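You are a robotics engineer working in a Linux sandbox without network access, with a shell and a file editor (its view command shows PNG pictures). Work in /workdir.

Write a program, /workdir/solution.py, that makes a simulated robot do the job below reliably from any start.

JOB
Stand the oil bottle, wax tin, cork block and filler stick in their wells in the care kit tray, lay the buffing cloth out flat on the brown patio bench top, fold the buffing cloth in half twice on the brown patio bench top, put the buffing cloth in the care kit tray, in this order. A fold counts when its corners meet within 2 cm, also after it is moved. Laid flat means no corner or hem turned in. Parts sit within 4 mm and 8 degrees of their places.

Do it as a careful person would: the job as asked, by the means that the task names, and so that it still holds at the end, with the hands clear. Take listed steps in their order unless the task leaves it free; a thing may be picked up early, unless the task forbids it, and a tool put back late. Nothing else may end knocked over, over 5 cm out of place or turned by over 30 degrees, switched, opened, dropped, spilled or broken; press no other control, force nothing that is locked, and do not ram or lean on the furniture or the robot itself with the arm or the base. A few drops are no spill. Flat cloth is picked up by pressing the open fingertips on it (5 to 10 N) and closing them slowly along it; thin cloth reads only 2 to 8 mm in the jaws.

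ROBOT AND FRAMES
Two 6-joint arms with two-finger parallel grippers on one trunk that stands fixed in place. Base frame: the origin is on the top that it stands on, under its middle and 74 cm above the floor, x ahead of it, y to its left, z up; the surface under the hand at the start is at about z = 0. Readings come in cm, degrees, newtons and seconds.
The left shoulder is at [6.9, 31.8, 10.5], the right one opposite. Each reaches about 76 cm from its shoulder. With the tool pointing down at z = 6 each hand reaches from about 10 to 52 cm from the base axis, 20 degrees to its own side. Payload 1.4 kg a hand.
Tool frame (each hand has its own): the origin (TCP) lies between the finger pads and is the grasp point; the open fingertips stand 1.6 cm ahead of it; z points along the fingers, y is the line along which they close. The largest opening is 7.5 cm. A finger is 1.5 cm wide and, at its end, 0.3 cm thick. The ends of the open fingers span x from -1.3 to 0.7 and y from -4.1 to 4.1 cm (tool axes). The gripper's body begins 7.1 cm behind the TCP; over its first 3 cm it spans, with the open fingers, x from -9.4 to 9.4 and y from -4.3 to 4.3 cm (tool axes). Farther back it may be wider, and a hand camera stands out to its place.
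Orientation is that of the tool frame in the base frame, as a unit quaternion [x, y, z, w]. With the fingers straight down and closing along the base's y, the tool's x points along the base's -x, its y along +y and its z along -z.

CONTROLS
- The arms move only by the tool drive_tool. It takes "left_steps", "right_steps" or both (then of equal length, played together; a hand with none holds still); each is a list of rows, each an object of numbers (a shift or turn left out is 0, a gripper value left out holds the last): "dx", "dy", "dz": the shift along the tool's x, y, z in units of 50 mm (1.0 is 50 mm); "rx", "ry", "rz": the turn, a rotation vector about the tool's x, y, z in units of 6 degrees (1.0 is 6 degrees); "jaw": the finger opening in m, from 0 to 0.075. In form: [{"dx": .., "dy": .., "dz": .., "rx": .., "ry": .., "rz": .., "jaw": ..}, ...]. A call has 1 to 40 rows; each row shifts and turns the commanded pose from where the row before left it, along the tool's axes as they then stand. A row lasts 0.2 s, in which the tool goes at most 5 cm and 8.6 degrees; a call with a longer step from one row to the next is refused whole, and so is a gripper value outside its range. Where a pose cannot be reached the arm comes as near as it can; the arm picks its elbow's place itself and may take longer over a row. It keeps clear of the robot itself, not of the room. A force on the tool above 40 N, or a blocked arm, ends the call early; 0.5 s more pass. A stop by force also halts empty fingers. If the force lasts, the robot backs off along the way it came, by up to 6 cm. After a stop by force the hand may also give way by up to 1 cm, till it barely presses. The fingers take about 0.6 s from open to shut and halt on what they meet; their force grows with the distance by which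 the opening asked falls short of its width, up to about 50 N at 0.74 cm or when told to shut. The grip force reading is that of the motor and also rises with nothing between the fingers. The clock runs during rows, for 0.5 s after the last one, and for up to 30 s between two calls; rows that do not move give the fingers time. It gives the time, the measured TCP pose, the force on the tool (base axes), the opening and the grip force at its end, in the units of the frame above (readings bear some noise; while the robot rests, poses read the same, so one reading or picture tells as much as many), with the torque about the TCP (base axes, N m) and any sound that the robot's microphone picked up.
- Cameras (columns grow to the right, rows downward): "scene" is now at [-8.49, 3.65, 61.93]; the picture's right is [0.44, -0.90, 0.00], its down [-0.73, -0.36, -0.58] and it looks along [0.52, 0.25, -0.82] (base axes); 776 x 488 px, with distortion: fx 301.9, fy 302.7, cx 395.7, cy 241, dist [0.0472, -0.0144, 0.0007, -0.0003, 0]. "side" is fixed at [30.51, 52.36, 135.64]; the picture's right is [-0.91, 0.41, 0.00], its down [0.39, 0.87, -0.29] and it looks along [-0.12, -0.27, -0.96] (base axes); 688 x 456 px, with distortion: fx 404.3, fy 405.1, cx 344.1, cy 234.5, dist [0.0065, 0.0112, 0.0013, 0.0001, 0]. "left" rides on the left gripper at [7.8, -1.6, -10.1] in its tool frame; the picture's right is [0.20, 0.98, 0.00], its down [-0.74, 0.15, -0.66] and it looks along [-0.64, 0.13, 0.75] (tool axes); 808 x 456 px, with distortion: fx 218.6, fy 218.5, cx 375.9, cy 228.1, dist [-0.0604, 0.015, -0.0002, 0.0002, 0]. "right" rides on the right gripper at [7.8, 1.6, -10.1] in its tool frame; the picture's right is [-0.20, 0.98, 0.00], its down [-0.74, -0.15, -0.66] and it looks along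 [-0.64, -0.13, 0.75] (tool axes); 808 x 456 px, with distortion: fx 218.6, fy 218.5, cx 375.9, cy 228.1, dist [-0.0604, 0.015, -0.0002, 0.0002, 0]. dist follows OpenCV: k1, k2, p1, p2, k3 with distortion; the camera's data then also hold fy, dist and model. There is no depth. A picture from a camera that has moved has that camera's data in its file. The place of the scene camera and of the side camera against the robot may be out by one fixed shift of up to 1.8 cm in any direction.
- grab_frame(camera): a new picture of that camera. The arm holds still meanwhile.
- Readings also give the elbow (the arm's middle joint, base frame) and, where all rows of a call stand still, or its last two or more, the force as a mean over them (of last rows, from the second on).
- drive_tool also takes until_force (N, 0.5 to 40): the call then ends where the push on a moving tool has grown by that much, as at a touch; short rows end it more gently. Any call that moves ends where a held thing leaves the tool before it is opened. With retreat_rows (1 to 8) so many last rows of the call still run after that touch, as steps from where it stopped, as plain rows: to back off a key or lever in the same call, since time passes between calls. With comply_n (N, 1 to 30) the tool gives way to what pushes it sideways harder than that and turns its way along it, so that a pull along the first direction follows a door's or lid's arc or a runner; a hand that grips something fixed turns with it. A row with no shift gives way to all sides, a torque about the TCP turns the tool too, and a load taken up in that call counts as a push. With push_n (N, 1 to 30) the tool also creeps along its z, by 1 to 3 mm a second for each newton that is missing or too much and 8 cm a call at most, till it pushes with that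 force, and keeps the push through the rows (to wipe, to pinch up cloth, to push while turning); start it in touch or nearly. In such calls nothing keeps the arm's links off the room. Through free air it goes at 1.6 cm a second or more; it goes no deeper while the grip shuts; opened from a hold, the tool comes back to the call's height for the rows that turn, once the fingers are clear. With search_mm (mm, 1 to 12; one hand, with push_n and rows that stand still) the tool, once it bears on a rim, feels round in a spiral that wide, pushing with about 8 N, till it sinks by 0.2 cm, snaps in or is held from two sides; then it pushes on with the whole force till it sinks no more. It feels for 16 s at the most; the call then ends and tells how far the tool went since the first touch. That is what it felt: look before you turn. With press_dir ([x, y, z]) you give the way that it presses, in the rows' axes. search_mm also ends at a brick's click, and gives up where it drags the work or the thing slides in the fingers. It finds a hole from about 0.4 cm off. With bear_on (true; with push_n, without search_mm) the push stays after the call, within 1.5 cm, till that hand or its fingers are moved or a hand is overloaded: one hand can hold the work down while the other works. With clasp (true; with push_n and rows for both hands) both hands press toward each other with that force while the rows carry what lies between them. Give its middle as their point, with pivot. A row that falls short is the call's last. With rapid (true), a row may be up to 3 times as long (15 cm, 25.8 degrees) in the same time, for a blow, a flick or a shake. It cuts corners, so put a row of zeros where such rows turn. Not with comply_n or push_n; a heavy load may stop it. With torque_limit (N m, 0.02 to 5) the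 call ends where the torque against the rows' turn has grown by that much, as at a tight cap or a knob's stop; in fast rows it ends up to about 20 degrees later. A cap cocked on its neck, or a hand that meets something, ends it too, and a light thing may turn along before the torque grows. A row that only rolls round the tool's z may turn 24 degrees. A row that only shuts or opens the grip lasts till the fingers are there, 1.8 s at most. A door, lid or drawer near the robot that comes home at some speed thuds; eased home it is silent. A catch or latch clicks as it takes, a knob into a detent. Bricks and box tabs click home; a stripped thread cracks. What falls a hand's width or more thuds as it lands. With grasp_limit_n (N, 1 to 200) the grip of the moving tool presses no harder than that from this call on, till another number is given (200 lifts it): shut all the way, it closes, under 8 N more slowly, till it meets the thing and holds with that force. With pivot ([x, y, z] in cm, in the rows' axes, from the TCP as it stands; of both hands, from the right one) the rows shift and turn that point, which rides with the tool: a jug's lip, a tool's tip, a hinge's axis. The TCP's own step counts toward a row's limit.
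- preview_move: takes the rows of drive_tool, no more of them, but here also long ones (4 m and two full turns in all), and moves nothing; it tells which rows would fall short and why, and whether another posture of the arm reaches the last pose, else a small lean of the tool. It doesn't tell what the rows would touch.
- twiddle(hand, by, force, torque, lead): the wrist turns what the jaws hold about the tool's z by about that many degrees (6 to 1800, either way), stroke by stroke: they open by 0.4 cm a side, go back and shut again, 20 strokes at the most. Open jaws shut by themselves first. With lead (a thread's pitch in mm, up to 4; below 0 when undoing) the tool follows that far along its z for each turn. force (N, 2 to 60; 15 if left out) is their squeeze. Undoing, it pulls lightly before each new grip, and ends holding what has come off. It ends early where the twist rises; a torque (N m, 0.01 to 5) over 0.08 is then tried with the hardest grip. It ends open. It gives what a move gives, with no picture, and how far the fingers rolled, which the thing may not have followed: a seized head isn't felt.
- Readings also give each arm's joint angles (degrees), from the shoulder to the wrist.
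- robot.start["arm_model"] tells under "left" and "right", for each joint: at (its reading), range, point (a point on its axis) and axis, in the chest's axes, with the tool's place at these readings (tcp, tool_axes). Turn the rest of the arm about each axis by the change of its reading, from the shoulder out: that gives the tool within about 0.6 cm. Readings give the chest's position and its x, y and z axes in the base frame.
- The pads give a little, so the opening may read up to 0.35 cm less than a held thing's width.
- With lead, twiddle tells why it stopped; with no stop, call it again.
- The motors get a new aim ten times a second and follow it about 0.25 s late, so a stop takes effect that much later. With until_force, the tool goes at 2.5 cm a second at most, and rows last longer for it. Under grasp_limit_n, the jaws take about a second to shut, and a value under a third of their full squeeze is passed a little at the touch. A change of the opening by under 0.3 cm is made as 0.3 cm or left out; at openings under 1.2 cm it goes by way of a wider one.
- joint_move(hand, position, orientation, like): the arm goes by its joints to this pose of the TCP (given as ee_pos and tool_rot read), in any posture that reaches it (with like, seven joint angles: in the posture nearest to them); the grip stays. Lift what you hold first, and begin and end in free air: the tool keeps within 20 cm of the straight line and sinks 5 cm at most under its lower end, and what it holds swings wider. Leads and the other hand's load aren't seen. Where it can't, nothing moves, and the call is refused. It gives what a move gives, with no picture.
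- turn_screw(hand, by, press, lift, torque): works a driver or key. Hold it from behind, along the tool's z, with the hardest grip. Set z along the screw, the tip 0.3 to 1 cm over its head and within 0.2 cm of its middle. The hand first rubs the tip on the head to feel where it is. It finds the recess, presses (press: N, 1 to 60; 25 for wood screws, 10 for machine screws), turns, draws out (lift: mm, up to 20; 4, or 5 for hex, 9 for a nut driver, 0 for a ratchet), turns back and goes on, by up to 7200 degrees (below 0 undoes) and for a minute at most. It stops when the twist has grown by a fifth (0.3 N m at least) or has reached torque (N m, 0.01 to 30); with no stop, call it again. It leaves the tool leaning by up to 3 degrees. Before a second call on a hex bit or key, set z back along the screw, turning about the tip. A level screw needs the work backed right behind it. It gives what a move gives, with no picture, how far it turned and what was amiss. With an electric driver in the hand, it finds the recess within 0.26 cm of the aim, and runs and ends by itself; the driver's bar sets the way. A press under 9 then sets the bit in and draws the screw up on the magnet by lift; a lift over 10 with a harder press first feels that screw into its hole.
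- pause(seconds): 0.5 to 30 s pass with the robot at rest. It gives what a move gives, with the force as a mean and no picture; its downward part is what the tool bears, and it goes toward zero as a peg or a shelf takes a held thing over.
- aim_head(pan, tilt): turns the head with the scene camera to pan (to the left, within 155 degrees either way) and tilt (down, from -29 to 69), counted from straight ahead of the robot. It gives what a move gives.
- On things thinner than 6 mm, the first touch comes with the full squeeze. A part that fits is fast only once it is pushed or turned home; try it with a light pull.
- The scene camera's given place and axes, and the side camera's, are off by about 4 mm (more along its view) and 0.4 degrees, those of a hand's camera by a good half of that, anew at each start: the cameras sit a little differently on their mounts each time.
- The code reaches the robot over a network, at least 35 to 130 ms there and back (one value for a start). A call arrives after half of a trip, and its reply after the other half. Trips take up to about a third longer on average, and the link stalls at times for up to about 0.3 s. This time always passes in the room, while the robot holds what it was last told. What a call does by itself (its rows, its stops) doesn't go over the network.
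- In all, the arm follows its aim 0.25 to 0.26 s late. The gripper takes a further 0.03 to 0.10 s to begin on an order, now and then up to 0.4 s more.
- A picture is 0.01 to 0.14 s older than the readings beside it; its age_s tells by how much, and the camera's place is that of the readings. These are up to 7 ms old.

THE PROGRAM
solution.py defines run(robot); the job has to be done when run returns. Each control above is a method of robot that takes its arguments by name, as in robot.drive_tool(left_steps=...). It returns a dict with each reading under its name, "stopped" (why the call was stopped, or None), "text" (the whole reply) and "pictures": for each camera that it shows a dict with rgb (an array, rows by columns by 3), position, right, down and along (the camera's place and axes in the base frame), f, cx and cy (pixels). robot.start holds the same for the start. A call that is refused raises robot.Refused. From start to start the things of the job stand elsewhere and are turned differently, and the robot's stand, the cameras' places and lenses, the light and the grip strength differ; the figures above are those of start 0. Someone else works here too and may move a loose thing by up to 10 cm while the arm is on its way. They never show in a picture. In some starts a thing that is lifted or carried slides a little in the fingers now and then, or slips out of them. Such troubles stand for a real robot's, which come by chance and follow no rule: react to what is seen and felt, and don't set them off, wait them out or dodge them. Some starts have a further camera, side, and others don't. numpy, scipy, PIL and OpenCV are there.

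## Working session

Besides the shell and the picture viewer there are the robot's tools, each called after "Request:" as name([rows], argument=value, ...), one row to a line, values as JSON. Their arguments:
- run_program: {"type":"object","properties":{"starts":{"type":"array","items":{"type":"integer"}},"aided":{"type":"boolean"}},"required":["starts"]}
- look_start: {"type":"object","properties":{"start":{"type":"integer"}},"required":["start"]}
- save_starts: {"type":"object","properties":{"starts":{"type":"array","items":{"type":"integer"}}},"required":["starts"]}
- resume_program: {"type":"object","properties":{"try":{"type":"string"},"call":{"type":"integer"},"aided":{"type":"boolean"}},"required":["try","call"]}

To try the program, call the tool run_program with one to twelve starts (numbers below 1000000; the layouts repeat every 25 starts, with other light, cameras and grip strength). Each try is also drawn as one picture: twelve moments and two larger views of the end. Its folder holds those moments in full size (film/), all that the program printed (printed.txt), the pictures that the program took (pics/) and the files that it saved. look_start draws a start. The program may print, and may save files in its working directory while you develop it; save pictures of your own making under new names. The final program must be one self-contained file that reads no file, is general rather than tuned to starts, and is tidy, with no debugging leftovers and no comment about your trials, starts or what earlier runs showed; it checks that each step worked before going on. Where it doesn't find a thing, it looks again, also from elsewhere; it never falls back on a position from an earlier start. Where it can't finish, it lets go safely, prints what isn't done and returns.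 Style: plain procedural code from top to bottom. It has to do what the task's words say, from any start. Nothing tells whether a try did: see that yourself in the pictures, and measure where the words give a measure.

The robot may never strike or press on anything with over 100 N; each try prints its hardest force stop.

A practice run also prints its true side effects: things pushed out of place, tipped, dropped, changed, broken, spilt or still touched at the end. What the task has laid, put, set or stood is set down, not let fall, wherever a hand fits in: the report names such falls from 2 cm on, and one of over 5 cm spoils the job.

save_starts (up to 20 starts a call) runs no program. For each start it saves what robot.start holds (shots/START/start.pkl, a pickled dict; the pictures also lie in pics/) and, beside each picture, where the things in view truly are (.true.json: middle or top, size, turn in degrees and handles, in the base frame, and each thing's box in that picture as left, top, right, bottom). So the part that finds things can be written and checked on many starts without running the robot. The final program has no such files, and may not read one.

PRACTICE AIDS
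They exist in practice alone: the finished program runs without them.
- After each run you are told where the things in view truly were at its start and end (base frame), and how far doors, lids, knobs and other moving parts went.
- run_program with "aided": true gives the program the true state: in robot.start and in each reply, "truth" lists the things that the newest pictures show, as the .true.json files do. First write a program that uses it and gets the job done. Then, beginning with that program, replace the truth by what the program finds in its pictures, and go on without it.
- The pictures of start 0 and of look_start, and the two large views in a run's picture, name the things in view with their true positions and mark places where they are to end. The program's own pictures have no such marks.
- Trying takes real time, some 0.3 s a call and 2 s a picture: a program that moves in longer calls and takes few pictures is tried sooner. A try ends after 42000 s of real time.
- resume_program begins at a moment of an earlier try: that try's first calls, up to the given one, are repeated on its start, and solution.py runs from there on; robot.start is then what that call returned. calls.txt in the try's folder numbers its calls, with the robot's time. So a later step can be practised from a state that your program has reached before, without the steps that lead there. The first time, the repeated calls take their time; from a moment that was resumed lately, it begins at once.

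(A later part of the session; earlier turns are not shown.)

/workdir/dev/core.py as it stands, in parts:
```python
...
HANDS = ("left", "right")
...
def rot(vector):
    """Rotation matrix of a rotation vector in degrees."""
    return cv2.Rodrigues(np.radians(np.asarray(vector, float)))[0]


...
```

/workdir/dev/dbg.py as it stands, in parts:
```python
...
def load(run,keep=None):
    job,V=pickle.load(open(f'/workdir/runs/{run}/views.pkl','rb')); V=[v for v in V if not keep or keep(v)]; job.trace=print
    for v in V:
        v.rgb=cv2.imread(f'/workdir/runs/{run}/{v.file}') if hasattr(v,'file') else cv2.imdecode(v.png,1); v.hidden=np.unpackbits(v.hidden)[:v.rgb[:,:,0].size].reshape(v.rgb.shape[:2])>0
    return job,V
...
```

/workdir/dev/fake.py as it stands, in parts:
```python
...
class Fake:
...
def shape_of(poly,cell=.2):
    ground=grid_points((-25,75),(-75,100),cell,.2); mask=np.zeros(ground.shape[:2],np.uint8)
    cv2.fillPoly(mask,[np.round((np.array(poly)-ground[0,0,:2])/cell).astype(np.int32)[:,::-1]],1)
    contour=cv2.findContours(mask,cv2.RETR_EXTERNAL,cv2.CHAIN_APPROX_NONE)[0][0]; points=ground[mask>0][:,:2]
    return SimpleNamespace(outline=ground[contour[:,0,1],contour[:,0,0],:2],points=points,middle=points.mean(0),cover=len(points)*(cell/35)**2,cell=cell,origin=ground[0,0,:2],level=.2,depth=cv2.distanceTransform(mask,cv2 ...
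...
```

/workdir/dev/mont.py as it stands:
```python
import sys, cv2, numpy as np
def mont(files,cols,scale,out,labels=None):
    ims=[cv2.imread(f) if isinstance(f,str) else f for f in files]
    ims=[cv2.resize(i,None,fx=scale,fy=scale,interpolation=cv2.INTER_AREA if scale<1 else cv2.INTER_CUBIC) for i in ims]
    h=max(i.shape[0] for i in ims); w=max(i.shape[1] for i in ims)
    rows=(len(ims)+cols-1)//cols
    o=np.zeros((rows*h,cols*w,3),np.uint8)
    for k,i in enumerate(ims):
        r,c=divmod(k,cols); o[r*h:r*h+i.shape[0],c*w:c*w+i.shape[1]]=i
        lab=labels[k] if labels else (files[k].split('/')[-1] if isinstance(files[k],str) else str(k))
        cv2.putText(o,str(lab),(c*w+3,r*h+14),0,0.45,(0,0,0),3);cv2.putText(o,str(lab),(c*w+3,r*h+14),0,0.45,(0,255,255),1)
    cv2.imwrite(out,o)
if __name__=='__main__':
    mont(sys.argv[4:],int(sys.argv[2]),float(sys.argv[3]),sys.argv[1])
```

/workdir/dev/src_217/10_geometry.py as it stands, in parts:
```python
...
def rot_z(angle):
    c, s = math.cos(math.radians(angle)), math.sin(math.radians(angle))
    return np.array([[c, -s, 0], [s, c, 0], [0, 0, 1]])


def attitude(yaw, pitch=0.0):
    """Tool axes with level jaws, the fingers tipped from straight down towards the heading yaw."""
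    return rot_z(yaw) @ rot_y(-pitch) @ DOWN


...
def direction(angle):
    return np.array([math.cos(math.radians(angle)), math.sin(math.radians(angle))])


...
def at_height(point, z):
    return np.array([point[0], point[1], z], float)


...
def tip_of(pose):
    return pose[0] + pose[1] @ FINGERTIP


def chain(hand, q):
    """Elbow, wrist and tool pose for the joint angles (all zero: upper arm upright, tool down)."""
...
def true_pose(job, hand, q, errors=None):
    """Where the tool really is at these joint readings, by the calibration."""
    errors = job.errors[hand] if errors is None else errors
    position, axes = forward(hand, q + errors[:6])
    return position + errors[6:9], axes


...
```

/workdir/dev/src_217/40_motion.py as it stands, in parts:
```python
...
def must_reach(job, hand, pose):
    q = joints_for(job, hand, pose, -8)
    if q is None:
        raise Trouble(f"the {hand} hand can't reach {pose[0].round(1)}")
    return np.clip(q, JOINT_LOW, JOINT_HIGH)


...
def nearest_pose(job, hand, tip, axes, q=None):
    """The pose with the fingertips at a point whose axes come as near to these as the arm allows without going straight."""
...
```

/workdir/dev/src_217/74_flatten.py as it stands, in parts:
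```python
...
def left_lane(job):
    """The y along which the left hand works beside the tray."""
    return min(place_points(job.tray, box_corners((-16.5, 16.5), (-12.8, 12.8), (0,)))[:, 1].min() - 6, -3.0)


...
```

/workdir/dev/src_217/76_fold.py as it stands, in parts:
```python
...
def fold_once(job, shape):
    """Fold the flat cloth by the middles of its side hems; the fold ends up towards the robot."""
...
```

```bash
cd /workdir/dev; sed -n 292,322p ../runs/217_start211/log.txt | cut -c1-260; ls ../runs/217_start211/ | head -60; grep -n "" ../runs/217_start211/calls.txt | sed -n 1,5p | cut -c1-200
```

```text
    edge 4    edge 11    edge 4    edge 13  corner right [-0.36  0.07]
  tip [ 55. -39.   0.] 0.12
aim right [ 0.13 -0.29  0.  ] [ 0.2   0.   -0.02 -0.17] 46 0.2
    edge 13    edge 0    edge 13    edge 4  corner right [-0.07 -0.32]
  tip [55. -4.  0.] 0.08
@12 flat call 469 t 970 open 0.98 cover 1.04 sides [35.3 35.8 35.8 35.1] gaps [0.2 0.1 0.5 0.5] shear 0.2
   C [[19.3, -3.6, 0.2], [19.3, -38.8, 0.5], [54.4, -39.0, 0.1], [54.2, -4.0, 1.0]]
aim left [0.77 0.25 0.  ] [-0.31  0.15 -0.1   0.19] 89 0.3
aim right [ 1.3  -0.75  0.  ] [ 0.07 -0.07 -0.16  0.07] 84 0.2
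  centre left 18.2 18.5 -0.1
  centre right 16.2 19.3 -0.2
@13 centred call 476 t 978 open 0.98 pairs [34.9 35.  35.1 35.2 49.3 49.9] w [4.5, 4.43]
   C [[19.3, -3.6, 0.2], [19.3, -38.8, 0.5], [54.4, -39.0, 0.1], [54.2, -4.0, 1.0]]
  press {'left': 7.0, 'right': 7.0} (array([-0.2,  0.1,  0.2]), [4.2, -4.5, 12.8]) (array([-0.1,  0.4, -0.2]), [-0.9, 0.2, 7.4])
  pinch left [37.7 -5.3] yaw -90 tilt 12 off [0.  0.2 0.3] w 0.25
  pinch right [ 37.3 -37.5] yaw 90 tilt 0 off [-0.2  0.3 -0.2] w 0.28
  tent [[14.7, 13.6], [13.1, 13.2]]
@14 tent call 487 t 996 open 0.76 pairs [25.5 26.8 35.1 35.2 43.7 44. ] w [0.25, 0.28]
   C [[23.9, -3.8, 0.2], [23.8, -39.0, 0.5], [49.3, -39.7, 0.1], [50.7, -4.6, 1.0]]
@15 hang call 491 t 1005 open 0.1 pairs [ 0.9  2.9 34.8 35.1 35.3 35.7] w [0.25, 0.28]
   C [[65.0, -3.3, 5.1], [66.1, -38.6, 4.2], [66.2, -39.0, 5.0], [67.7, -3.9, 6.0]]
STOPPED drive_tool stopped in row 20 (right hand): the arm was blocked (forearm on something outside); the commanded pose is now the measured one
TROUBLE stopped in row 20 (right hand): the arm was blocked (forearm on something outside); the commanded pose is now the measured one
@16 flat call 498 t 1034 open 0.33 cover 0.34
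   C [[43.9, -5.9, 0.1], [28.0, -30.9, 0.7], [35.7, -31.7, 1.8], [43.9, -6.8, 1.6]]
hold 22.9
lay [[28.0, -4.0], [29.0, -31.0]] 2 False
aim left [0.15 0.01 0.  ] [-0.6   0.03 -0.15 -0.46] 55 0.3
aim right [ 0.97 -0.41  0.  ] [ 0.03  0.24 -0.16 -0.65] 74 0.4
  press {'left': 7.0, 'right': 7.0} (array([-0.1, -0. ,  0.4]), [-0.1, 1.4, 11.3]) (array([ 0. ,  0.1, -0.1]), [-0.1, 1.7, 9.3])
  pinch left [29.  -7.4] yaw 2 tilt 0 off [-0.1  0.3  0.3] w 0.37
calls.txt
film
film.png
job_237.pkl
job_262.pkl
job_288.pkl
job_320.pkl
job_342.pkl
job_363.pkl
job_371.pkl
job_379.pkl
job_401.pkl
job_409.pkl
job_417.pkl
job_437.pkl
job_469.pkl
job_498.pkl
job_522.pkl
job_543.pkl
job_565.pkl
job_585.pkl
job_606.pkl
job_622.pkl
job_658.pkl
job_666.pkl
job_688.pkl
job_709.pkl
job_729.pkl
job_759.pkl
job_780.pkl
job_788.pkl
job_809.pkl
job_841.pkl
job_848.pkl
job_858.pkl
job_865.pkl
log.txt
pics
printed.txt
solution.py
v
views.pkl
1:1 2.2 s drive_tool
2:2 5.6 s drive_tool
3:3 6.8 s aim_head
4:4 6.9 s grab_frame
5:5 11.2 s drive_tool
```

```bash
cd /workdir/dev; sed -n 488,498p ../runs/217_start211/calls.txt | cut -c1-250; cat fake.py; cat t144.py; grep -l "blocked" ../runs/2[01]*/log.txt | xargs grep -n "STOPPED.*blocked" | cut -c1-200; python3 - <<'E'
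import json,glob
f=sorted(glob.glob('/workdir/shots/11/pics/*scene.true.json')+glob.glob('/workdir/shots/11/**/*.true.json',recursive=True))
print(f)
for t in json.load(open(f[0])) if f else []:
    print({k:v for k,v in t.items() if k in('name','centre','size','yaw','foot_top_z','top')})
E
```

```text
488 1000.3 s drive_tool
489 1003.8 s drive_tool
490 1005.4 s pause
491 1005.4 s grab_frame
492 1014.2 s drive_tool
493 1018.7 s drive_tool
494 1025.0 s drive_tool
495 1025.9 s drive_tool
496 1027.7 s drive_tool
497 1034.1 s drive_tool
498 1034.2 s grab_frame
"""kinematic stand-in for the robot"""
from dbg import *
class Fake:
    def __init__(s,job):
        s.cmd={h:forward(h,job.q[h]) for h in HANDS}; s.q={h:job.q[h].copy() for h in HANDS}; s.w={h:4. for h in HANDS}; s.t=0; s.calls=0; s.rows=[]; s.pics=[SimpleNamespace(cam='scene')]; s.job=job; s.worst={}
        job.command=dict(s.cmd); job.robot=s; note(job,s.read())
    def read(s):
        r={'text':'','time':s.t,'stopped':None,'head pan, tilt':np.zeros(2)}
        for h,side in zip(HANDS,(-1,1)):
            q=s.q[h]; r[h+'_joint angles']=[side*q[0],q[1],0,q[2]+90,q[3]+90,90-side*q[4],-side*q[5]]; r[h+'_width']=s.w[h]; r[h+'_force']=[0,0,0]
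            r[h+'_ee_pos']=forward(h,q)[0]; r[h+'_tool_rot']=Rotation.from_matrix(forward(h,q)[1]).as_quat()
        return r
    def pause(s,seconds): s.t+=seconds; return s.read()
    def drive_tool(s,left_steps=None,right_steps=None,**k):
        n=len(left_steps or right_steps); s.calls+=1; s.t+=.5+.2*n; rows=[]
        for i in range(n):
            for h,st in zip(HANDS,(left_steps,right_steps)):
                if st:
                    w=st[i]; s.cmd[h]=compose(s.cmd[h],(5*np.array([w.get(k,0) for k in('dx','dy','dz')]),rot(6*np.array([w.get(k,0) for k in('rx','ry','rz')]))))
                    if 'jaw' in w: s.w[h]=max(.24,100*w['jaw'])
            for h in HANDS:
                c=inverse(h,s.cmd[h])
                if c is None: print('BEYOND',h,s.cmd[h][0])
                else: s.q[h]=c-np.clip(c-s.q[h],-FRICTION_LAG,FRICTION_LAG)
            q=s.q; P={h:true_pose(s.job,h,q[h]) for h in HANDS}
            rows.append(np.r_[tip_of(P['left']),tip_of(P['right']),arm_gap(s.job,q),[clearance(s.job,h,[P[h]],s.w[h])[0] for h in HANDS],[math.degrees(math.acos(min(1,-P[h][1][2,2]))) for h in HANDS]])
        s.rows.append(np.array(rows)); return s.read()
def shape_of(poly,cell=.2):
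    ground=grid_points((-25,75),(-75,100),cell,.2); mask=np.zeros(ground.shape[:2],np.uint8)
    cv2.fillPoly(mask,[np.round((np.array(poly)-ground[0,0,:2])/cell).astype(np.int32)[:,::-1]],1)
    contour=cv2.findContours(mask,cv2.RETR_EXTERNAL,cv2.CHAIN_APPROX_NONE)[0][0]; points=ground[mask>0][:,:2]
    return SimpleNamespace(outline=ground[contour[:,0,1],contour[:,0,0],:2],points=points,middle=points.mean(0),cover=len(points)*(cell/35)**2,cell=cell,origin=ground[0,0,:2],level=.2,depth=cv2.distanceTransform(mask,cv2.DIST_L2,5)*cell)
def fake_job(run='033_start3'):
    job=pickle.load(open(f'/workdir/runs/{run}/job_parts.pkl','rb')); job.failed_spots=[]; job.trace=print; job.hook=lambda *a:None; Fake(job); return job
core.stretch=lambda job:hands_apart(job)
core.aim_by_cloth=lambda *a:None; core.cloth_reach=lambda *a:[17.5,17.5]
import dbg; dbg.log=print
from fake import *
import dbg; dbg.log=lambda *a,**k:None
core.smooth=core.smooth; core.find_corner=lambda job,hand,g,o:at_height(g,0); core.find_arch=lambda job,s,g:(g+.3*UP,.5)
for tray in ((32.5,12),(27.5,12),(32.5,22)):
    job=pickle.load(open('../runs/195_start130/job_70.pkl','rb')); job.trace=lambda *a,**k:None; job.hook=lambda n,*a:n=="ear" and print("  ear",tip_of(tool(job,"right")).round(),round(yaw_of(tool(job,"right")))); F=Fake(job); job.tray=(np.array([*tray,0.]),job.tray[1]); true_parts(job); job.edge=tray[0]+30
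    def see(tag): R=np.vstack(F.rows); F.rows=[]; print(tray,tag,'gap,clL,clR',R[:,6:9].min(0).round(1),'at',R[R[:,7].argmin(),:3].round(),R[R[:,8].argmin(),3:6].round(),'tilt',R[:,9:].max(0).round())
    lane=hem_place(job,'left',False,0)[1]; S=shape_of([(55,lane+3),(20,lane+3),(20,lane-32),(55,lane-32)])
    core.see_fold=lambda *a:None; core.see_cloth=lambda job:S
    park(job); lay_out(job,S,choose_hold(job,S,np.array([-1,0]))); see('in')
    S2=shape_of([(51,lane+3),(16,lane+3),(16,lane-32),(51,lane-32)]); core.see_cloth=lambda job:park(job) or S2; park(job); fold_once(job,S); see("fold")
    lane=left_lane(job); park(job); slide(job,np.array([36.,lane-16]),STRIP_PLACE,-93,{h:3*direction(180)+12*direction(180+s) for h,s in zip(HANDS,(-90,90))},0,5.); see('turn')
    S=shape_of([(58.3,-10),(22.9,-10),(22.9,-28),(58.3,-28)]); st=strip_layout(S); job.berth=-5; park(job)
    o=take_open_corner(job,S,st); see('open'); take_closed_corner(job,st); see('closed'); turn_over(job,st,o); see('over')
    bay=compose(job.tray,(at_height(BAY_CENTRE,0),np.eye(3))); ready=np.array([max(bay[0][0], 26.5), min(bay[0][1] - 30, -15.5)]); park(job); take_fold(job,ready,90); see('take'); draw_in(job,bay); see('in'); park(job); see('park')
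313:STOPPED drive_tool stopped in row 20 (right hand): the arm was blocked (forearm on something outside); the commanded pose is now the measured one
['/workdir/shots/11/pics/000_left.true.json', '/workdir/shots/11/pics/000_right.true.json', '/workdir/shots/11/pics/000_scene.true.json', '/workdir/shots/11/pics/000_scene.true.json', '/workdir/shots/11/pics/000_side.true.json']Traceback (most recent call last):
  File "<stdin>", line 5, in <module>
AttributeError: 'str' object has no attribute 'items'
```

```bash
cd /workdir/dev; python3 - <<'E'
import json,glob
from dbg import *
from mont import mont
job,V=load('217_start211',lambda v:v.call in (487,491,498))
for v in V: print(v.cam,v.call,v.tag,{h:v.arms[h].round() for h in HANDS},{h:tip_of(true_pose(job,h,v.arms[h])).round(1) for h in HANDS})
for n,t in V[-1].truth.items(): print(n,{k:v for k,v in t.items() if k in('centre','size','yaw','foot_top_z','top')})
print(job.edge,left_lane(job))
mont([v.rgb[...,::-1] for v in V if v.cam=='scene'],2,1,'m1.png',[v.tag for v in V if v.cam=='scene'])
E
ls ../runs/217_start211/film
```

```text
scene 487 tent14 0.76 {'left': array([-50.,  48., -44., -13.,  -6., -41.]), 'right': array([ -6.,  10.,  12., -20.,   2.,  91.])} {'left': array([37. , -5.2,  6.1]), 'right': array([ 36.6, -36.9,   7. ])}
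scene 491 hang15 0.1 {'left': array([-35.,  51., -49., -68.,   5., -68.]), 'right': array([ -4.,  41., -47., -36.,   5.,  91.])} {'left': array([66.1, -5. , 20.6]), 'right': array([ 66.6, -36.9,  20.2])}
scene 498 flat16 0.33 {'left': array([ 53.,  -8.,  -3., -19.,   3.,   0.]), 'right': array([-71.,  -7.,  -4., -18.,   2.,  -4.])} {'left': array([23.3, 55.2, 22.6]), 'right': array([ 15.7, -58.2,  22.4])}
worktop oil bottle {'centre': [44.8, 3.1, 5.8], 'size': [3.9, 3.9, 10.4], 'yaw': 45.0, 'foot_top_z': [0.6, 11.0]}
wax tin {'centre': [44.7, 9.6, 2.5], 'size': [5.4, 5.4, 3.8], 'yaw': 165.0, 'foot_top_z': [0.6, 4.4]}
cork block {'centre': [44.6, 17.1, 2.5], 'size': [3.6, 5.6, 3.8], 'yaw': 90.0, 'foot_top_z': [0.6, 4.4]}
filler stick {'centre': [44.7, 21.9, 4.0], 'size': [1.8, 1.8, 6.8], 'yaw': 26.0, 'foot_top_z': [0.6, 7.4]}
buffing cloth {'centre': [34.6, -19.0, 1.1]}
brown patio bench top {'top': [27.0, -20.0, 0.0], 'size': [118.0, 68.0], 'yaw': -90.0}
care kit tray {'top': [28.6, 12.0, 0.6], 'size': [24.0, 23.6], 'yaw': -90.0}
care kit carton {'centre': [4.5, -66.0, 5.5], 'size': [20.0, 13.0, 11.0], 'yaw': 96.0, 'foot_top_z': [0.0, 11.0]}
62.5 -6.842726558999102
00_0s.png
01_146s.png
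02_298s.png
03_523s.png
04_702s.png
05_970s.png
06_1005s.png
07_1290s.png
08_1431s.png
09_1731s.png
10_1861s.png
11_1905s.png
```

View /workdir/dev/m1.png

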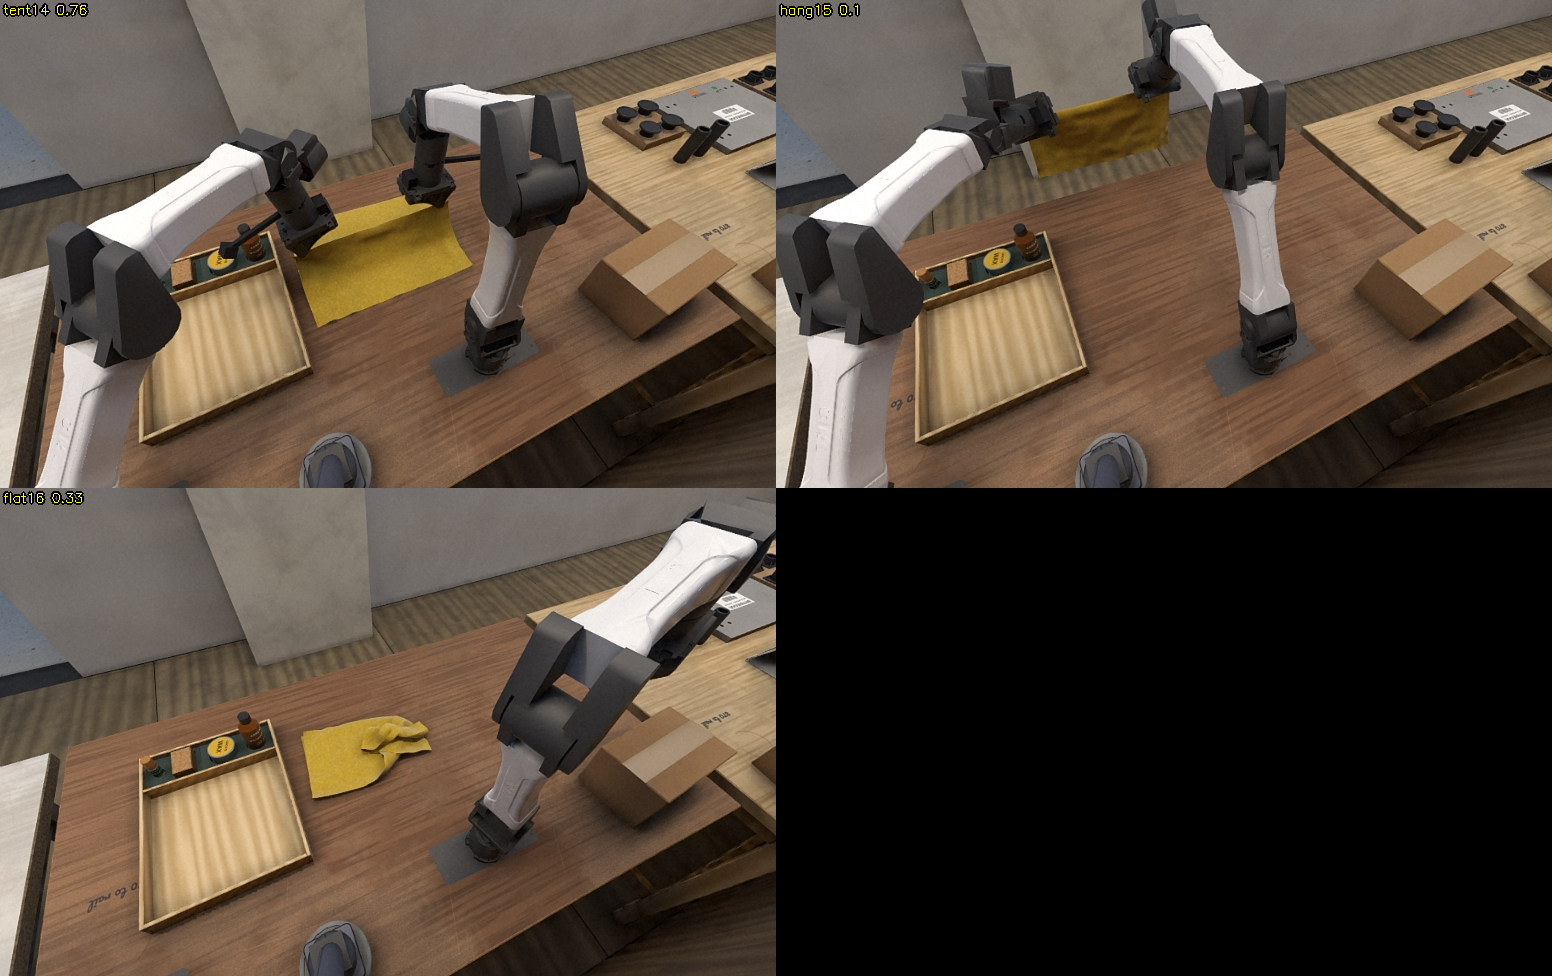

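```bash
cd /workdir/dev; cat > t160.py <<'E'
from fake import *
import dbg; dbg.log=lambda *a,**k:None
job=pickle.load(open('../runs/217_start211/job_469.pkl','rb')); job.trace=lambda *a,**k:None; job.hook=lambda *a:None; F=Fake(job)
S2=shape_of([(54.4,-4),(19.3,-3.6),(19.3,-38.8),(54.4,-39)]); core.see_fold=lambda *a:None
f=core.follow
def fol(job,paths,*a,**k):
    f(job,paths,*a,**k)
    if 'right' in paths: print(len(paths['right']),job.q['right'].round(),[np.round(x if not isinstance(x,tuple) else x[0]) for x in chain('right',job.q['right'])],'min elbow x',min(chain('right',q)[0][0] for q in paths['right']).round(1))
core.follow=fol
fold_once(job,S2)
E
python3 t160.py; ls ../shots/11/pics ../shots | head -60
```

```text
29 [ -6.  13.  16. -26.   1.  91.] [array([ 14., -31.,  36.]), array([ 38., -34.,  30.]), array([ 37., -38.,   6.])] min elbow x 6.0
4 [ -6.  15.  19. -32.   1.  91.] [array([ 15., -31.,  36.]), array([ 38., -34.,  27.]), array([ 37., -38.,   3.])] min elbow x 14.0
8 [ -6.  17.  22. -35.   3.  91.] [array([ 16., -31.,  36.]), array([ 38., -34.,  25.]), array([ 36., -37.,   0.])] min elbow x 14.8
2 [ -6.  17.  22. -35.   2.  91.] [array([ 16., -31.,  36.]), array([ 38., -34.,  25.]), array([ 37., -37.,   1.])] min elbow x 15.2
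7 [ -7.  12.  10. -20.   1.  92.] [array([ 13., -31.,  36.]), array([ 38., -34.,  33.]), array([ 37., -38.,   9.])] min elbow x 13.3
12 [-11.   6.  -6. -28.   7.  95.] [array([ 11., -31.,  37.]), array([ 35., -36.,  42.]), array([ 46., -40.,  21.])] min elbow x 6.8
14 [ -5.  43. -47. -40.   4.  92.] [array([ 26., -32.,  30.]), array([ 50., -33.,  38.]), array([ 67., -38.,  20.])] min elbow x 11.3
28 [-23. -22.  50. -46.  14. 106.] [array([ -1., -27.,  35.]), array([ 21., -36.,  29.]), array([ 29., -40.,   6.])] min elbow x -1.3
8 [-29. -14.  24. -27.  15. 111.] [array([  2., -28.,  36.]), array([ 24., -40.,  38.]), array([ 32., -44.,  15.])] min elbow x -1.5
../shots:
0
1
10
11
12
13
14
15
16
17
18
19
2
20
21
22
23
24
3
4
5
6
7
8
9

../shots/11/pics:
000_left.json
000_left.png
000_left.true.json
000_right.json
000_right.png
000_right.true.json
000_scene.json
000_scene.png
000_scene.true.json
000_side.json
000_side.png
000_side.true.json
```

View /workdir/shots/11/pics/000_side.png

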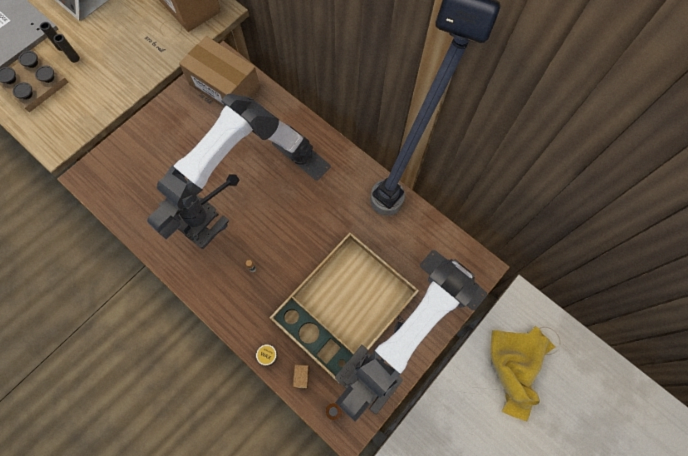

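```bash
cd /workdir/dev; grep -h "STOPPED.*blocked" ../runs/*/log.txt -H | cut -c1-170 | tail -30; for s in 209 220 216; do c=$(grep " hang " ../runs/217_start$s/log.txt | head -1 | awk '{print $4}'); sed -n "$c,$((c+4))p" ../runs/217_start$s/calls.txt | tr '\n' ' '; echo; done; python3 - <<'E'
from dbg import *
from mont import mont
import glob
ims=[];lab=[]
for s in range(25):
    f=f'/workdir/shots/{s}/pics/000_side.png'
    if os.path.exists(f): ims.append(cv2.resize(cv2.imread(f),(400,265))); lab.append(str(s))
mont(ims,4,1,'m1.png',lab)
E
```

```text
../runs/217_start211/log.txt:STOPPED drive_tool stopped in row 20 (right hand): the arm was blocked (forearm on something outside); the commanded pose is now the measured
481 1030.6 s grab_frame 482 1037.0 s drive_tool 483 1038.5 s drive_tool 484 1040.7 s drive_tool 485 1046.4 s drive_tool 
294 571.1 s grab_frame 295 577.4 s drive_tool 296 579.0 s drive_tool 297 581.3 s drive_tool 298 587.0 s drive_tool 
372 761.2 s grab_frame 373 767.5 s drive_tool 374 768.5 s drive_tool 375 770.7 s drive_tool 376 776.4 s drive_tool 
```

View /workdir/dev/m1.png

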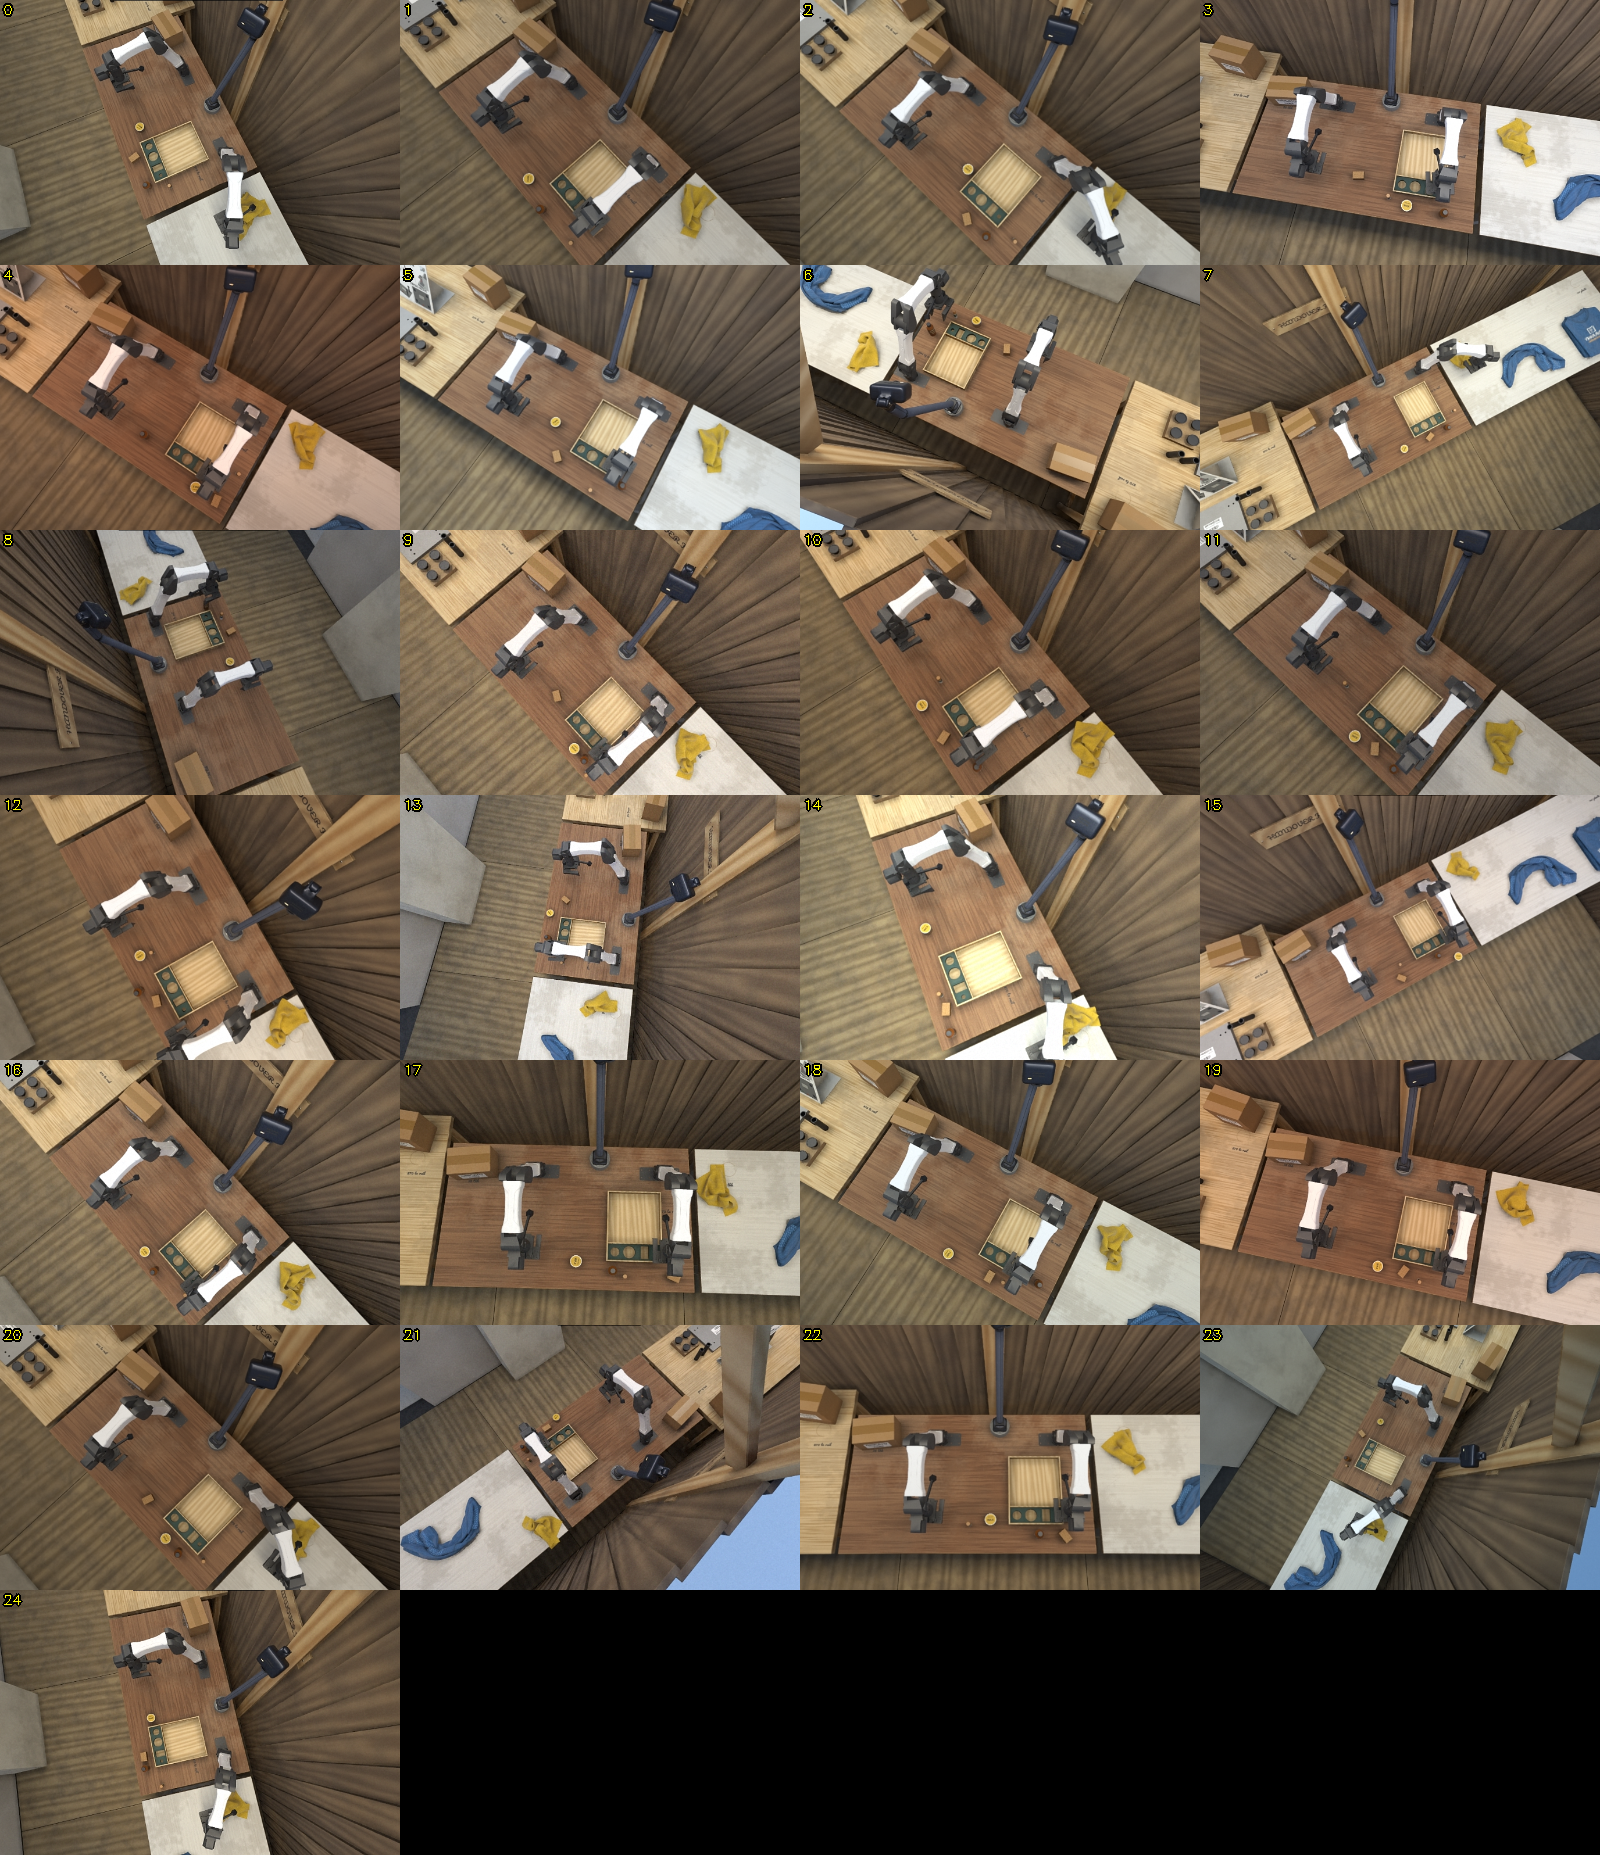

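```bash
cd /workdir/dev; cat > t161.py <<'E'
from fake import *
import dbg; dbg.log=lambda *a,**k:None
job=pickle.load(open('../runs/217_start211/job_498.pkl','rb')); job.trace=lambda *a,**k:None; job.hook=lambda *a:None
print(job.errors['right'][:9],job.aim)
_,V=load('217_start211',lambda v:v.call==491); job.q=V[0].arms
edge,lane=job.edge,left_lane(job)
for line in (-90.5,-90,-89.5):
  for apart in (32,32.2,32.4):
    hand='right'; sp=attitude(line+180,0)
    out=[]
    for (point,z,share) in [((edge + 4.5, lane + 1), 13, 1)] + [((x, lane), z, 1) for x, z in ((edge + 1.5, 9), (edge - 4, 9.5), (edge - 21, 9), (29, 4.5))]:
        angle = line + share * (-89 - line)
        tip = at_height(point + (apart + 0.3 + 0.7 * share) * direction(angle), z)
        axes = rot(at_height(30 * share * direction(angle), 0)) @ rot_z(angle - line) @ sp
        out.append(must_reach(job,hand,nearest_pose(job, hand, tip, axes, job.q[hand])).round())
    print(line,apart,*out[-2:])
E
python3 t161.py
```

```text
[-0.08 -0.69  1.7  -3.18 -1.38  5.27  0.29  0.39  0.2 ] {'left': array([0.77, 0.25, 0.  ]), 'right': array([ 1.3 , -0.75,  0.  ])}
-90.5 32 [-12.  -6.  32. -53.   8.  96.] [ -71.   37.   50.   -9.   77. -111.]
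-90.5 32.2 [-13.  -6.  31. -53.   8.  97.] [ -71.   38.   50.   -9.   77. -111.]
-90.5 32.4 [-13.  -6.  31. -53.   8.  97.] [-25. -23.  50. -43.  15. 108.]
-90 32 [-12.  -6.  32. -53.   8.  96.] [ -71.   37.   50.   -9.   77. -111.]
-90 32.2 [-13.  -6.  31. -53.   8.  97.] [ -71.   38.   50.   -9.   77. -111.]
-90 32.4 [-13.  -6.  31. -53.   8.  97.] [-25. -23.  50. -43.  15. 108.]
-89.5 32 [-12.  -6.  32. -53.   8.  96.] [ -71.   37.   50.   -9.   77. -111.]
-89.5 32.2 [-13.  -6.  31. -53.   8.  97.] [ -71.   38.   50.   -9.   77. -111.]
-89.5 32.4 [-13.  -6.  31. -53.   8.  97.] [-25. -23.  50. -43.  15. 108.]
```

```bash
cd /workdir/dev; sed -n 164,176p ../runs/217_start219/log.txt | cut -c1-200; echo; sed -n 190,236p ../runs/217_start219/log.txt | cut -c1-200; echo; sed -n 174,192p ../runs/217_start217/log.txt | cut -c1-200; echo;  sed -n 278,292p ../runs/217_start212/log.txt | cut -c1-200
```

```text
@1 flat call 195 t 389 open 0.38 cover 0.40
   C [[18.3, -25.5, 0.5], [27.4, -20.8, 0.1], [54.8, -4.6, 0.1], [29.1, -14.4, 0.1]]
hold 24.3
lay [[56.0, -6.0], [32.0, -20.0]] -58 True
aim left [ 0.5  -0.18  0.  ] [-0.8   0.16 -0.16 -0.1 ] 35 0.4
aim right [2.79 1.21 0.  ] [ 0.03  0.09 -0.1  -1.42] 42 0.4
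  press {'left': 7.0, 'right': 7.0} (array([-0.2,  0.1,  0.1]), [-2.8, 2.0, 8.0]) (array([-0.2, -0.3, -0.3]), [0.3, 1.1, 7.9])
  pinch left [52.6 -7.6] yaw -43 tilt 32 off [-0.3 -0.1  0.3] w 0.34
  pinch right [ 31.6 -19.2] yaw -58 tilt 0 off [-0.6 -0.2 -0.2] w 0.0
SHORT ["right hand out of reach, approached as far as the arm can: row 1 (row 1: the arm can't take that pose from this posture; short by 0.0 cm and 3.0 degrees)"] [[51.0, -7.0, 2.0], [29.0, -19.0, 2.
TROUBLE right hand out of reach, approached as far as the arm can: row 1 (row 1: the arm can't take that pose from this posture; short by 0.0 cm and 3.0 degrees)
@2 flat call 210 t 426 open 0.39 cover 0.40
   C [[17.1, -25.4, 0.1], [28.6, -20.5, 0.1], [56.2, -4.5, 0.3], [29.4, -14.2, 0.1]]

   C [[16.2, -24.8, 0.1], [28.2, -20.5, 0.1], [56.1, -6.4, 0.1], [29.4, -14.1, 0.1]]
hold 13.5
lay [[57.0, -8.0], [35.0, -19.0]] -62 True
aim left [ 0.13 -0.17  0.  ] [-0.54  0.09 -0.01 -0.21] 38 0.5
aim right [3.69 0.8  0.  ] [-0.74  0.31 -0.36 -0.55] 59 0.4
  press {'left': 7.0, 'right': 7.0} (array([-0.1, -0.2,  0.1]), [0.2, 0.6, 10.8]) (array([-0.6, -0.3, -0.2]), [0.4, 0.6, 6.3])
STOPPED drive_tool stopped in row 5 (left hand): the held thing left the tool; the commanded pose is now the measured one
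  pinch left [52.6 -9.4] yaw -47 tilt 32 off [0.1 0.1 0.2] w 0.34
  pinch right [ 34.4 -18.2] yaw -62 tilt 0 off [-0.9 -0.3 -0.2] w 0.11
SHORT ["right hand out of reach, approached as far as the arm can: row 1 (row 1: the arm can't take that pose from this posture; short by 0.0 cm and 3.0 degrees)"] [[52.0, -9.0, 2.0], [31.0, -18.0, 2.
TROUBLE right hand out of reach, approached as far as the arm can: row 1 (row 1: the arm can't take that pose from this posture; short by 0.0 cm and 3.0 degrees)
@4 flat call 258 t 541 open 0.4 cover 0.41
   C [[16.2, -24.8, 0.1], [28.3, -20.6, 0.1], [56.7, -6.7, 1.0], [29.4, -14.1, 0.1]]
hold 8.4
lay [[58.0, -8.0], [29.0, -21.0]] -65 True
aim left [ 0.26 -0.29  0.  ] [-0.69  0.21 -0.13 -0.33] 38 0.6
aim right [ 2.38 -0.01  0.  ] [-0.69 -0.04 -0.02 -0.03] 43 0.5
  press {'left': 7.0, 'right': 7.0} (array([0. , 0. , 0.2]), [4.0, -2.8, 10.6]) (array([-0.5, -0.4, -0.2]), [0.0, 0.1, 6.3])
  pinch left [53.4 -9.6] yaw -50 tilt 36 off [-0.1 -0.1  0.2] w 0.3
  pinch right [ 28.8 -20.4] yaw -65 tilt 0 off [-0.1 -0.1 -0.2] w 0.23
apart 28.4 [(15, 15), (0, 0)]
SHORT ['right hand out of reach, approached as far as the arm can: row 4 (row 4: joint 4 at its end (1 is at the shoulder); short by 0.9 cm and 0.0 degrees)'] [[21.0, -4.0, 35.0], [18.0, -30.0, 36.0]]
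TROUBLE right hand out of reach, approached as far as the arm can: row 4 (row 4: joint 4 at its end (1 is at the shoulder); short by 0.9 cm and 0.0 degrees)
@5 flat call 279 t 594 open 0.25 cover 0.29
   C [[33.8, -32.6, 0.1], [36.9, -29.1, 0.1], [40.8, -10.7, 0.7], [35.7, -20.0, 0.2]]
hold 25.1
lay [[46.0, -10.0], [39.0, -37.0]] -15 True
aim left [4.09 0.18 0.  ] [-3.84 -0.34  0.17  3.53] 26 0.8
aim right [ 1.76 -0.2   0.  ] [ 0.82  0.07 -0.16 -0.62] 44 0.5
  press {'left': 7.0, 'right': 7.0} (array([0.1, 0. , 0.2]), [1.6, -2.0, 8.4]) (array([-0.2, -0.2, -0. ]), [-2.4, -1.5, 9.0])
  pinch left [ 44.8 -13. ] yaw -15 tilt 32 off [0.2 0.5 0.3] w 0.53
  pinch right [ 37.  -34.8] yaw -15 tilt 0 off [-0.1  0.2  0. ] w 0.27
apart 28.6 [(0, 0), (0, 0)]
@6 flat call 302 t 647 open 0.37 cover 0.42
   C [[44.6, -32.7, 0.2], [38.6, -22.9, 0.1], [44.9, -5.2, 0.3], [36.5, -20.0, 0.3]]
hold 24.2
lay [[50.0, -3.0], [51.0, -40.0]] 2 True
aim left [ 0.5  -0.48  0.  ] [-1.1  -0.41  0.05  0.78] 47 0.5
  press {'left': 7.0, 'right': 7.0} (array([-0.1, -0. ,  0.1]), [-3.9, 4.2, 9.7]) (array([-0.3,  0.2, -0.3]), [3.8, -0.6, 10.0])
STOPPED drive_tool stopped in row 4 (left hand): the held thing left the tool; the commanded pose is now the measured one
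  pinch left [49.  -6.2] yaw 2 tilt 24 off [0.1 0.2 0.4] w 0.0
  pinch right [ 49.8 -38. ] yaw -268 tilt 0 off [-1.5  0.  -0.3] w 0.15
STOPPED drive_tool stopped in row 2 (left hand): the force on the tool passed its limit at 56 N (the readings are from after the stop); the commanded pose is now the measured one
TROUBLE stopped in row 2 (left hand): the force on the tool passed its limit at 56 N (the readings are from after the stop); the commanded pose is now the measured one
@7 flat call 320 t 693 open 0.39 cover 0.43
   C [[44.6, -32.3, 0.1], [38.5, -22.1, 0.1], [44.4, -2.2, 0.1], [36.5, -20.1, 0.2]]
hold 18.9

   C [[34.5, -7.7, 0.6], [53.3, -4.7, 0.8], [58.6, -32.9, 0.4], [56.2, -16.9, 0.1]]
hold 30.6
lay [[36.0, -5.0], [50.0, -35.0]] 25 False
aim left [ 0.21 -0.94  0.  ] [-0.24 -0.17 -0.1   0.06] 50 0.4
aim right [ 0.13 -0.42  0.  ] [ 0.63  0.05 -0.11 -0.05] 53 0.3
  press {'left': 7.0, 'right': 7.0} (array([-0.1, -0. ,  0.6]), [2.8, -4.4, 12.2]) (array([-0. ,  0. , -0.2]), [-4.3, 0.3, 7.5])
STOPPED drive_tool stopped in row 6 (left hand): the held thing left the tool; the commanded pose is now the measured one
  pinch left [38.6 -7.2] yaw 25 tilt 12 off [-0.4  0.7  0.5] w 0.0
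  pinch right [ 49.6 -32.4] yaw 25 tilt 4 off [-0.2  0.8 -0.1] w 0.0
  press {'left': 7.0, 'right': 7.0} (array([-0. ,  0.2,  0.5]), [-2.9, 1.1, 11.3]) (array([-0.3,  0.1, -0.1]), [4.0, -1.5, 9.6])
  pinch left [39.  -7.6] yaw 25 tilt 12 off [-0.8  1.1  0.6] w 0.0
  pinch right [ 49.6 -31.8] yaw 25 tilt 4 off [-0.4  0.5 -0.1] w 0.21
SHORT ["left hand out of reach, approached as far as the arm can: row 1 (row 1: the arm can't take that pose from this posture; short by 0.0 cm and 3.0 degrees)"] [[38.0, -6.0, 3.0], [49.0, -31.0, 2.0
TROUBLE left hand out of reach, approached as far as the arm can: row 1 (row 1: the arm can't take that pose from this posture; short by 0.0 cm and 3.0 degrees)
TROUBLE a hand didn't get to its place
@3 flat call 250 t 482 open 0.39 cover 0.41
   C [[34.7, -6.3, 0.4], [53.1, -4.5, 0.6], [58.1, -33.6, 0.6], [57.2, -18.1, 0.1]]
hold 25.9
lay [[35.0, -4.0], [48.0, -34.0]] 23 False

apart 30.0 [(-15, -15), (0, 0)]
@17 flat call 453 t 984 open 0.33 cover 0.37
   C [[33.9, -22.7, 0.3], [41.1, -6.1, 0.7], [41.0, -7.5, 0.2], [46.1, -39.9, 0.1]]
hold 16.8
lay [[34.0, -23.0], [47.0, -40.0]] 36 False
aim left [ 0.67 -0.53  0.  ] [-0.57  0.27  2.06  0.07] 55 0.6
aim right [ 0.27 -0.14  0.  ] [ 0.68 -0.07 -0.14  0.04] 45 0.3
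  press {'left': 7.0, 'right': 7.0} (array([ 0.1, -0.1,  0.1]), [1.6, -6.0, 13.2]) (array([ 0.1,  0. , -0.3]), [5.1, -1.2, 11.5])
  pinch left [ 37.2 -21.2] yaw -54 tilt 32 off [ 0.5 -0.1  0.3] w 0.25
  pinch right [ 46.8 -36.8] yaw 36 tilt 0 off [-0.1  0.1 -0.3] w 0.45
apart 25.6 [(-90, -90), (0, 0)]
STOPPED drive_tool stopped in row 2 (left hand): the force on the tool passed its limit at 51 N (the readings are from after the stop); the commanded pose is now the measured one
TROUBLE stopped in row 2 (left hand): the force on the tool passed its limit at 51 N (the readings are from after the stop); the commanded pose is now the measured one
@18 flat call 479 t 1041 open 0.63 cover 0.68
   C [[16.8, -6.6, 0.1], [51.1, -2.5, 0.1], [42.8, -9.2, 0.9], [17.8, -30.7, 0.1]]
```

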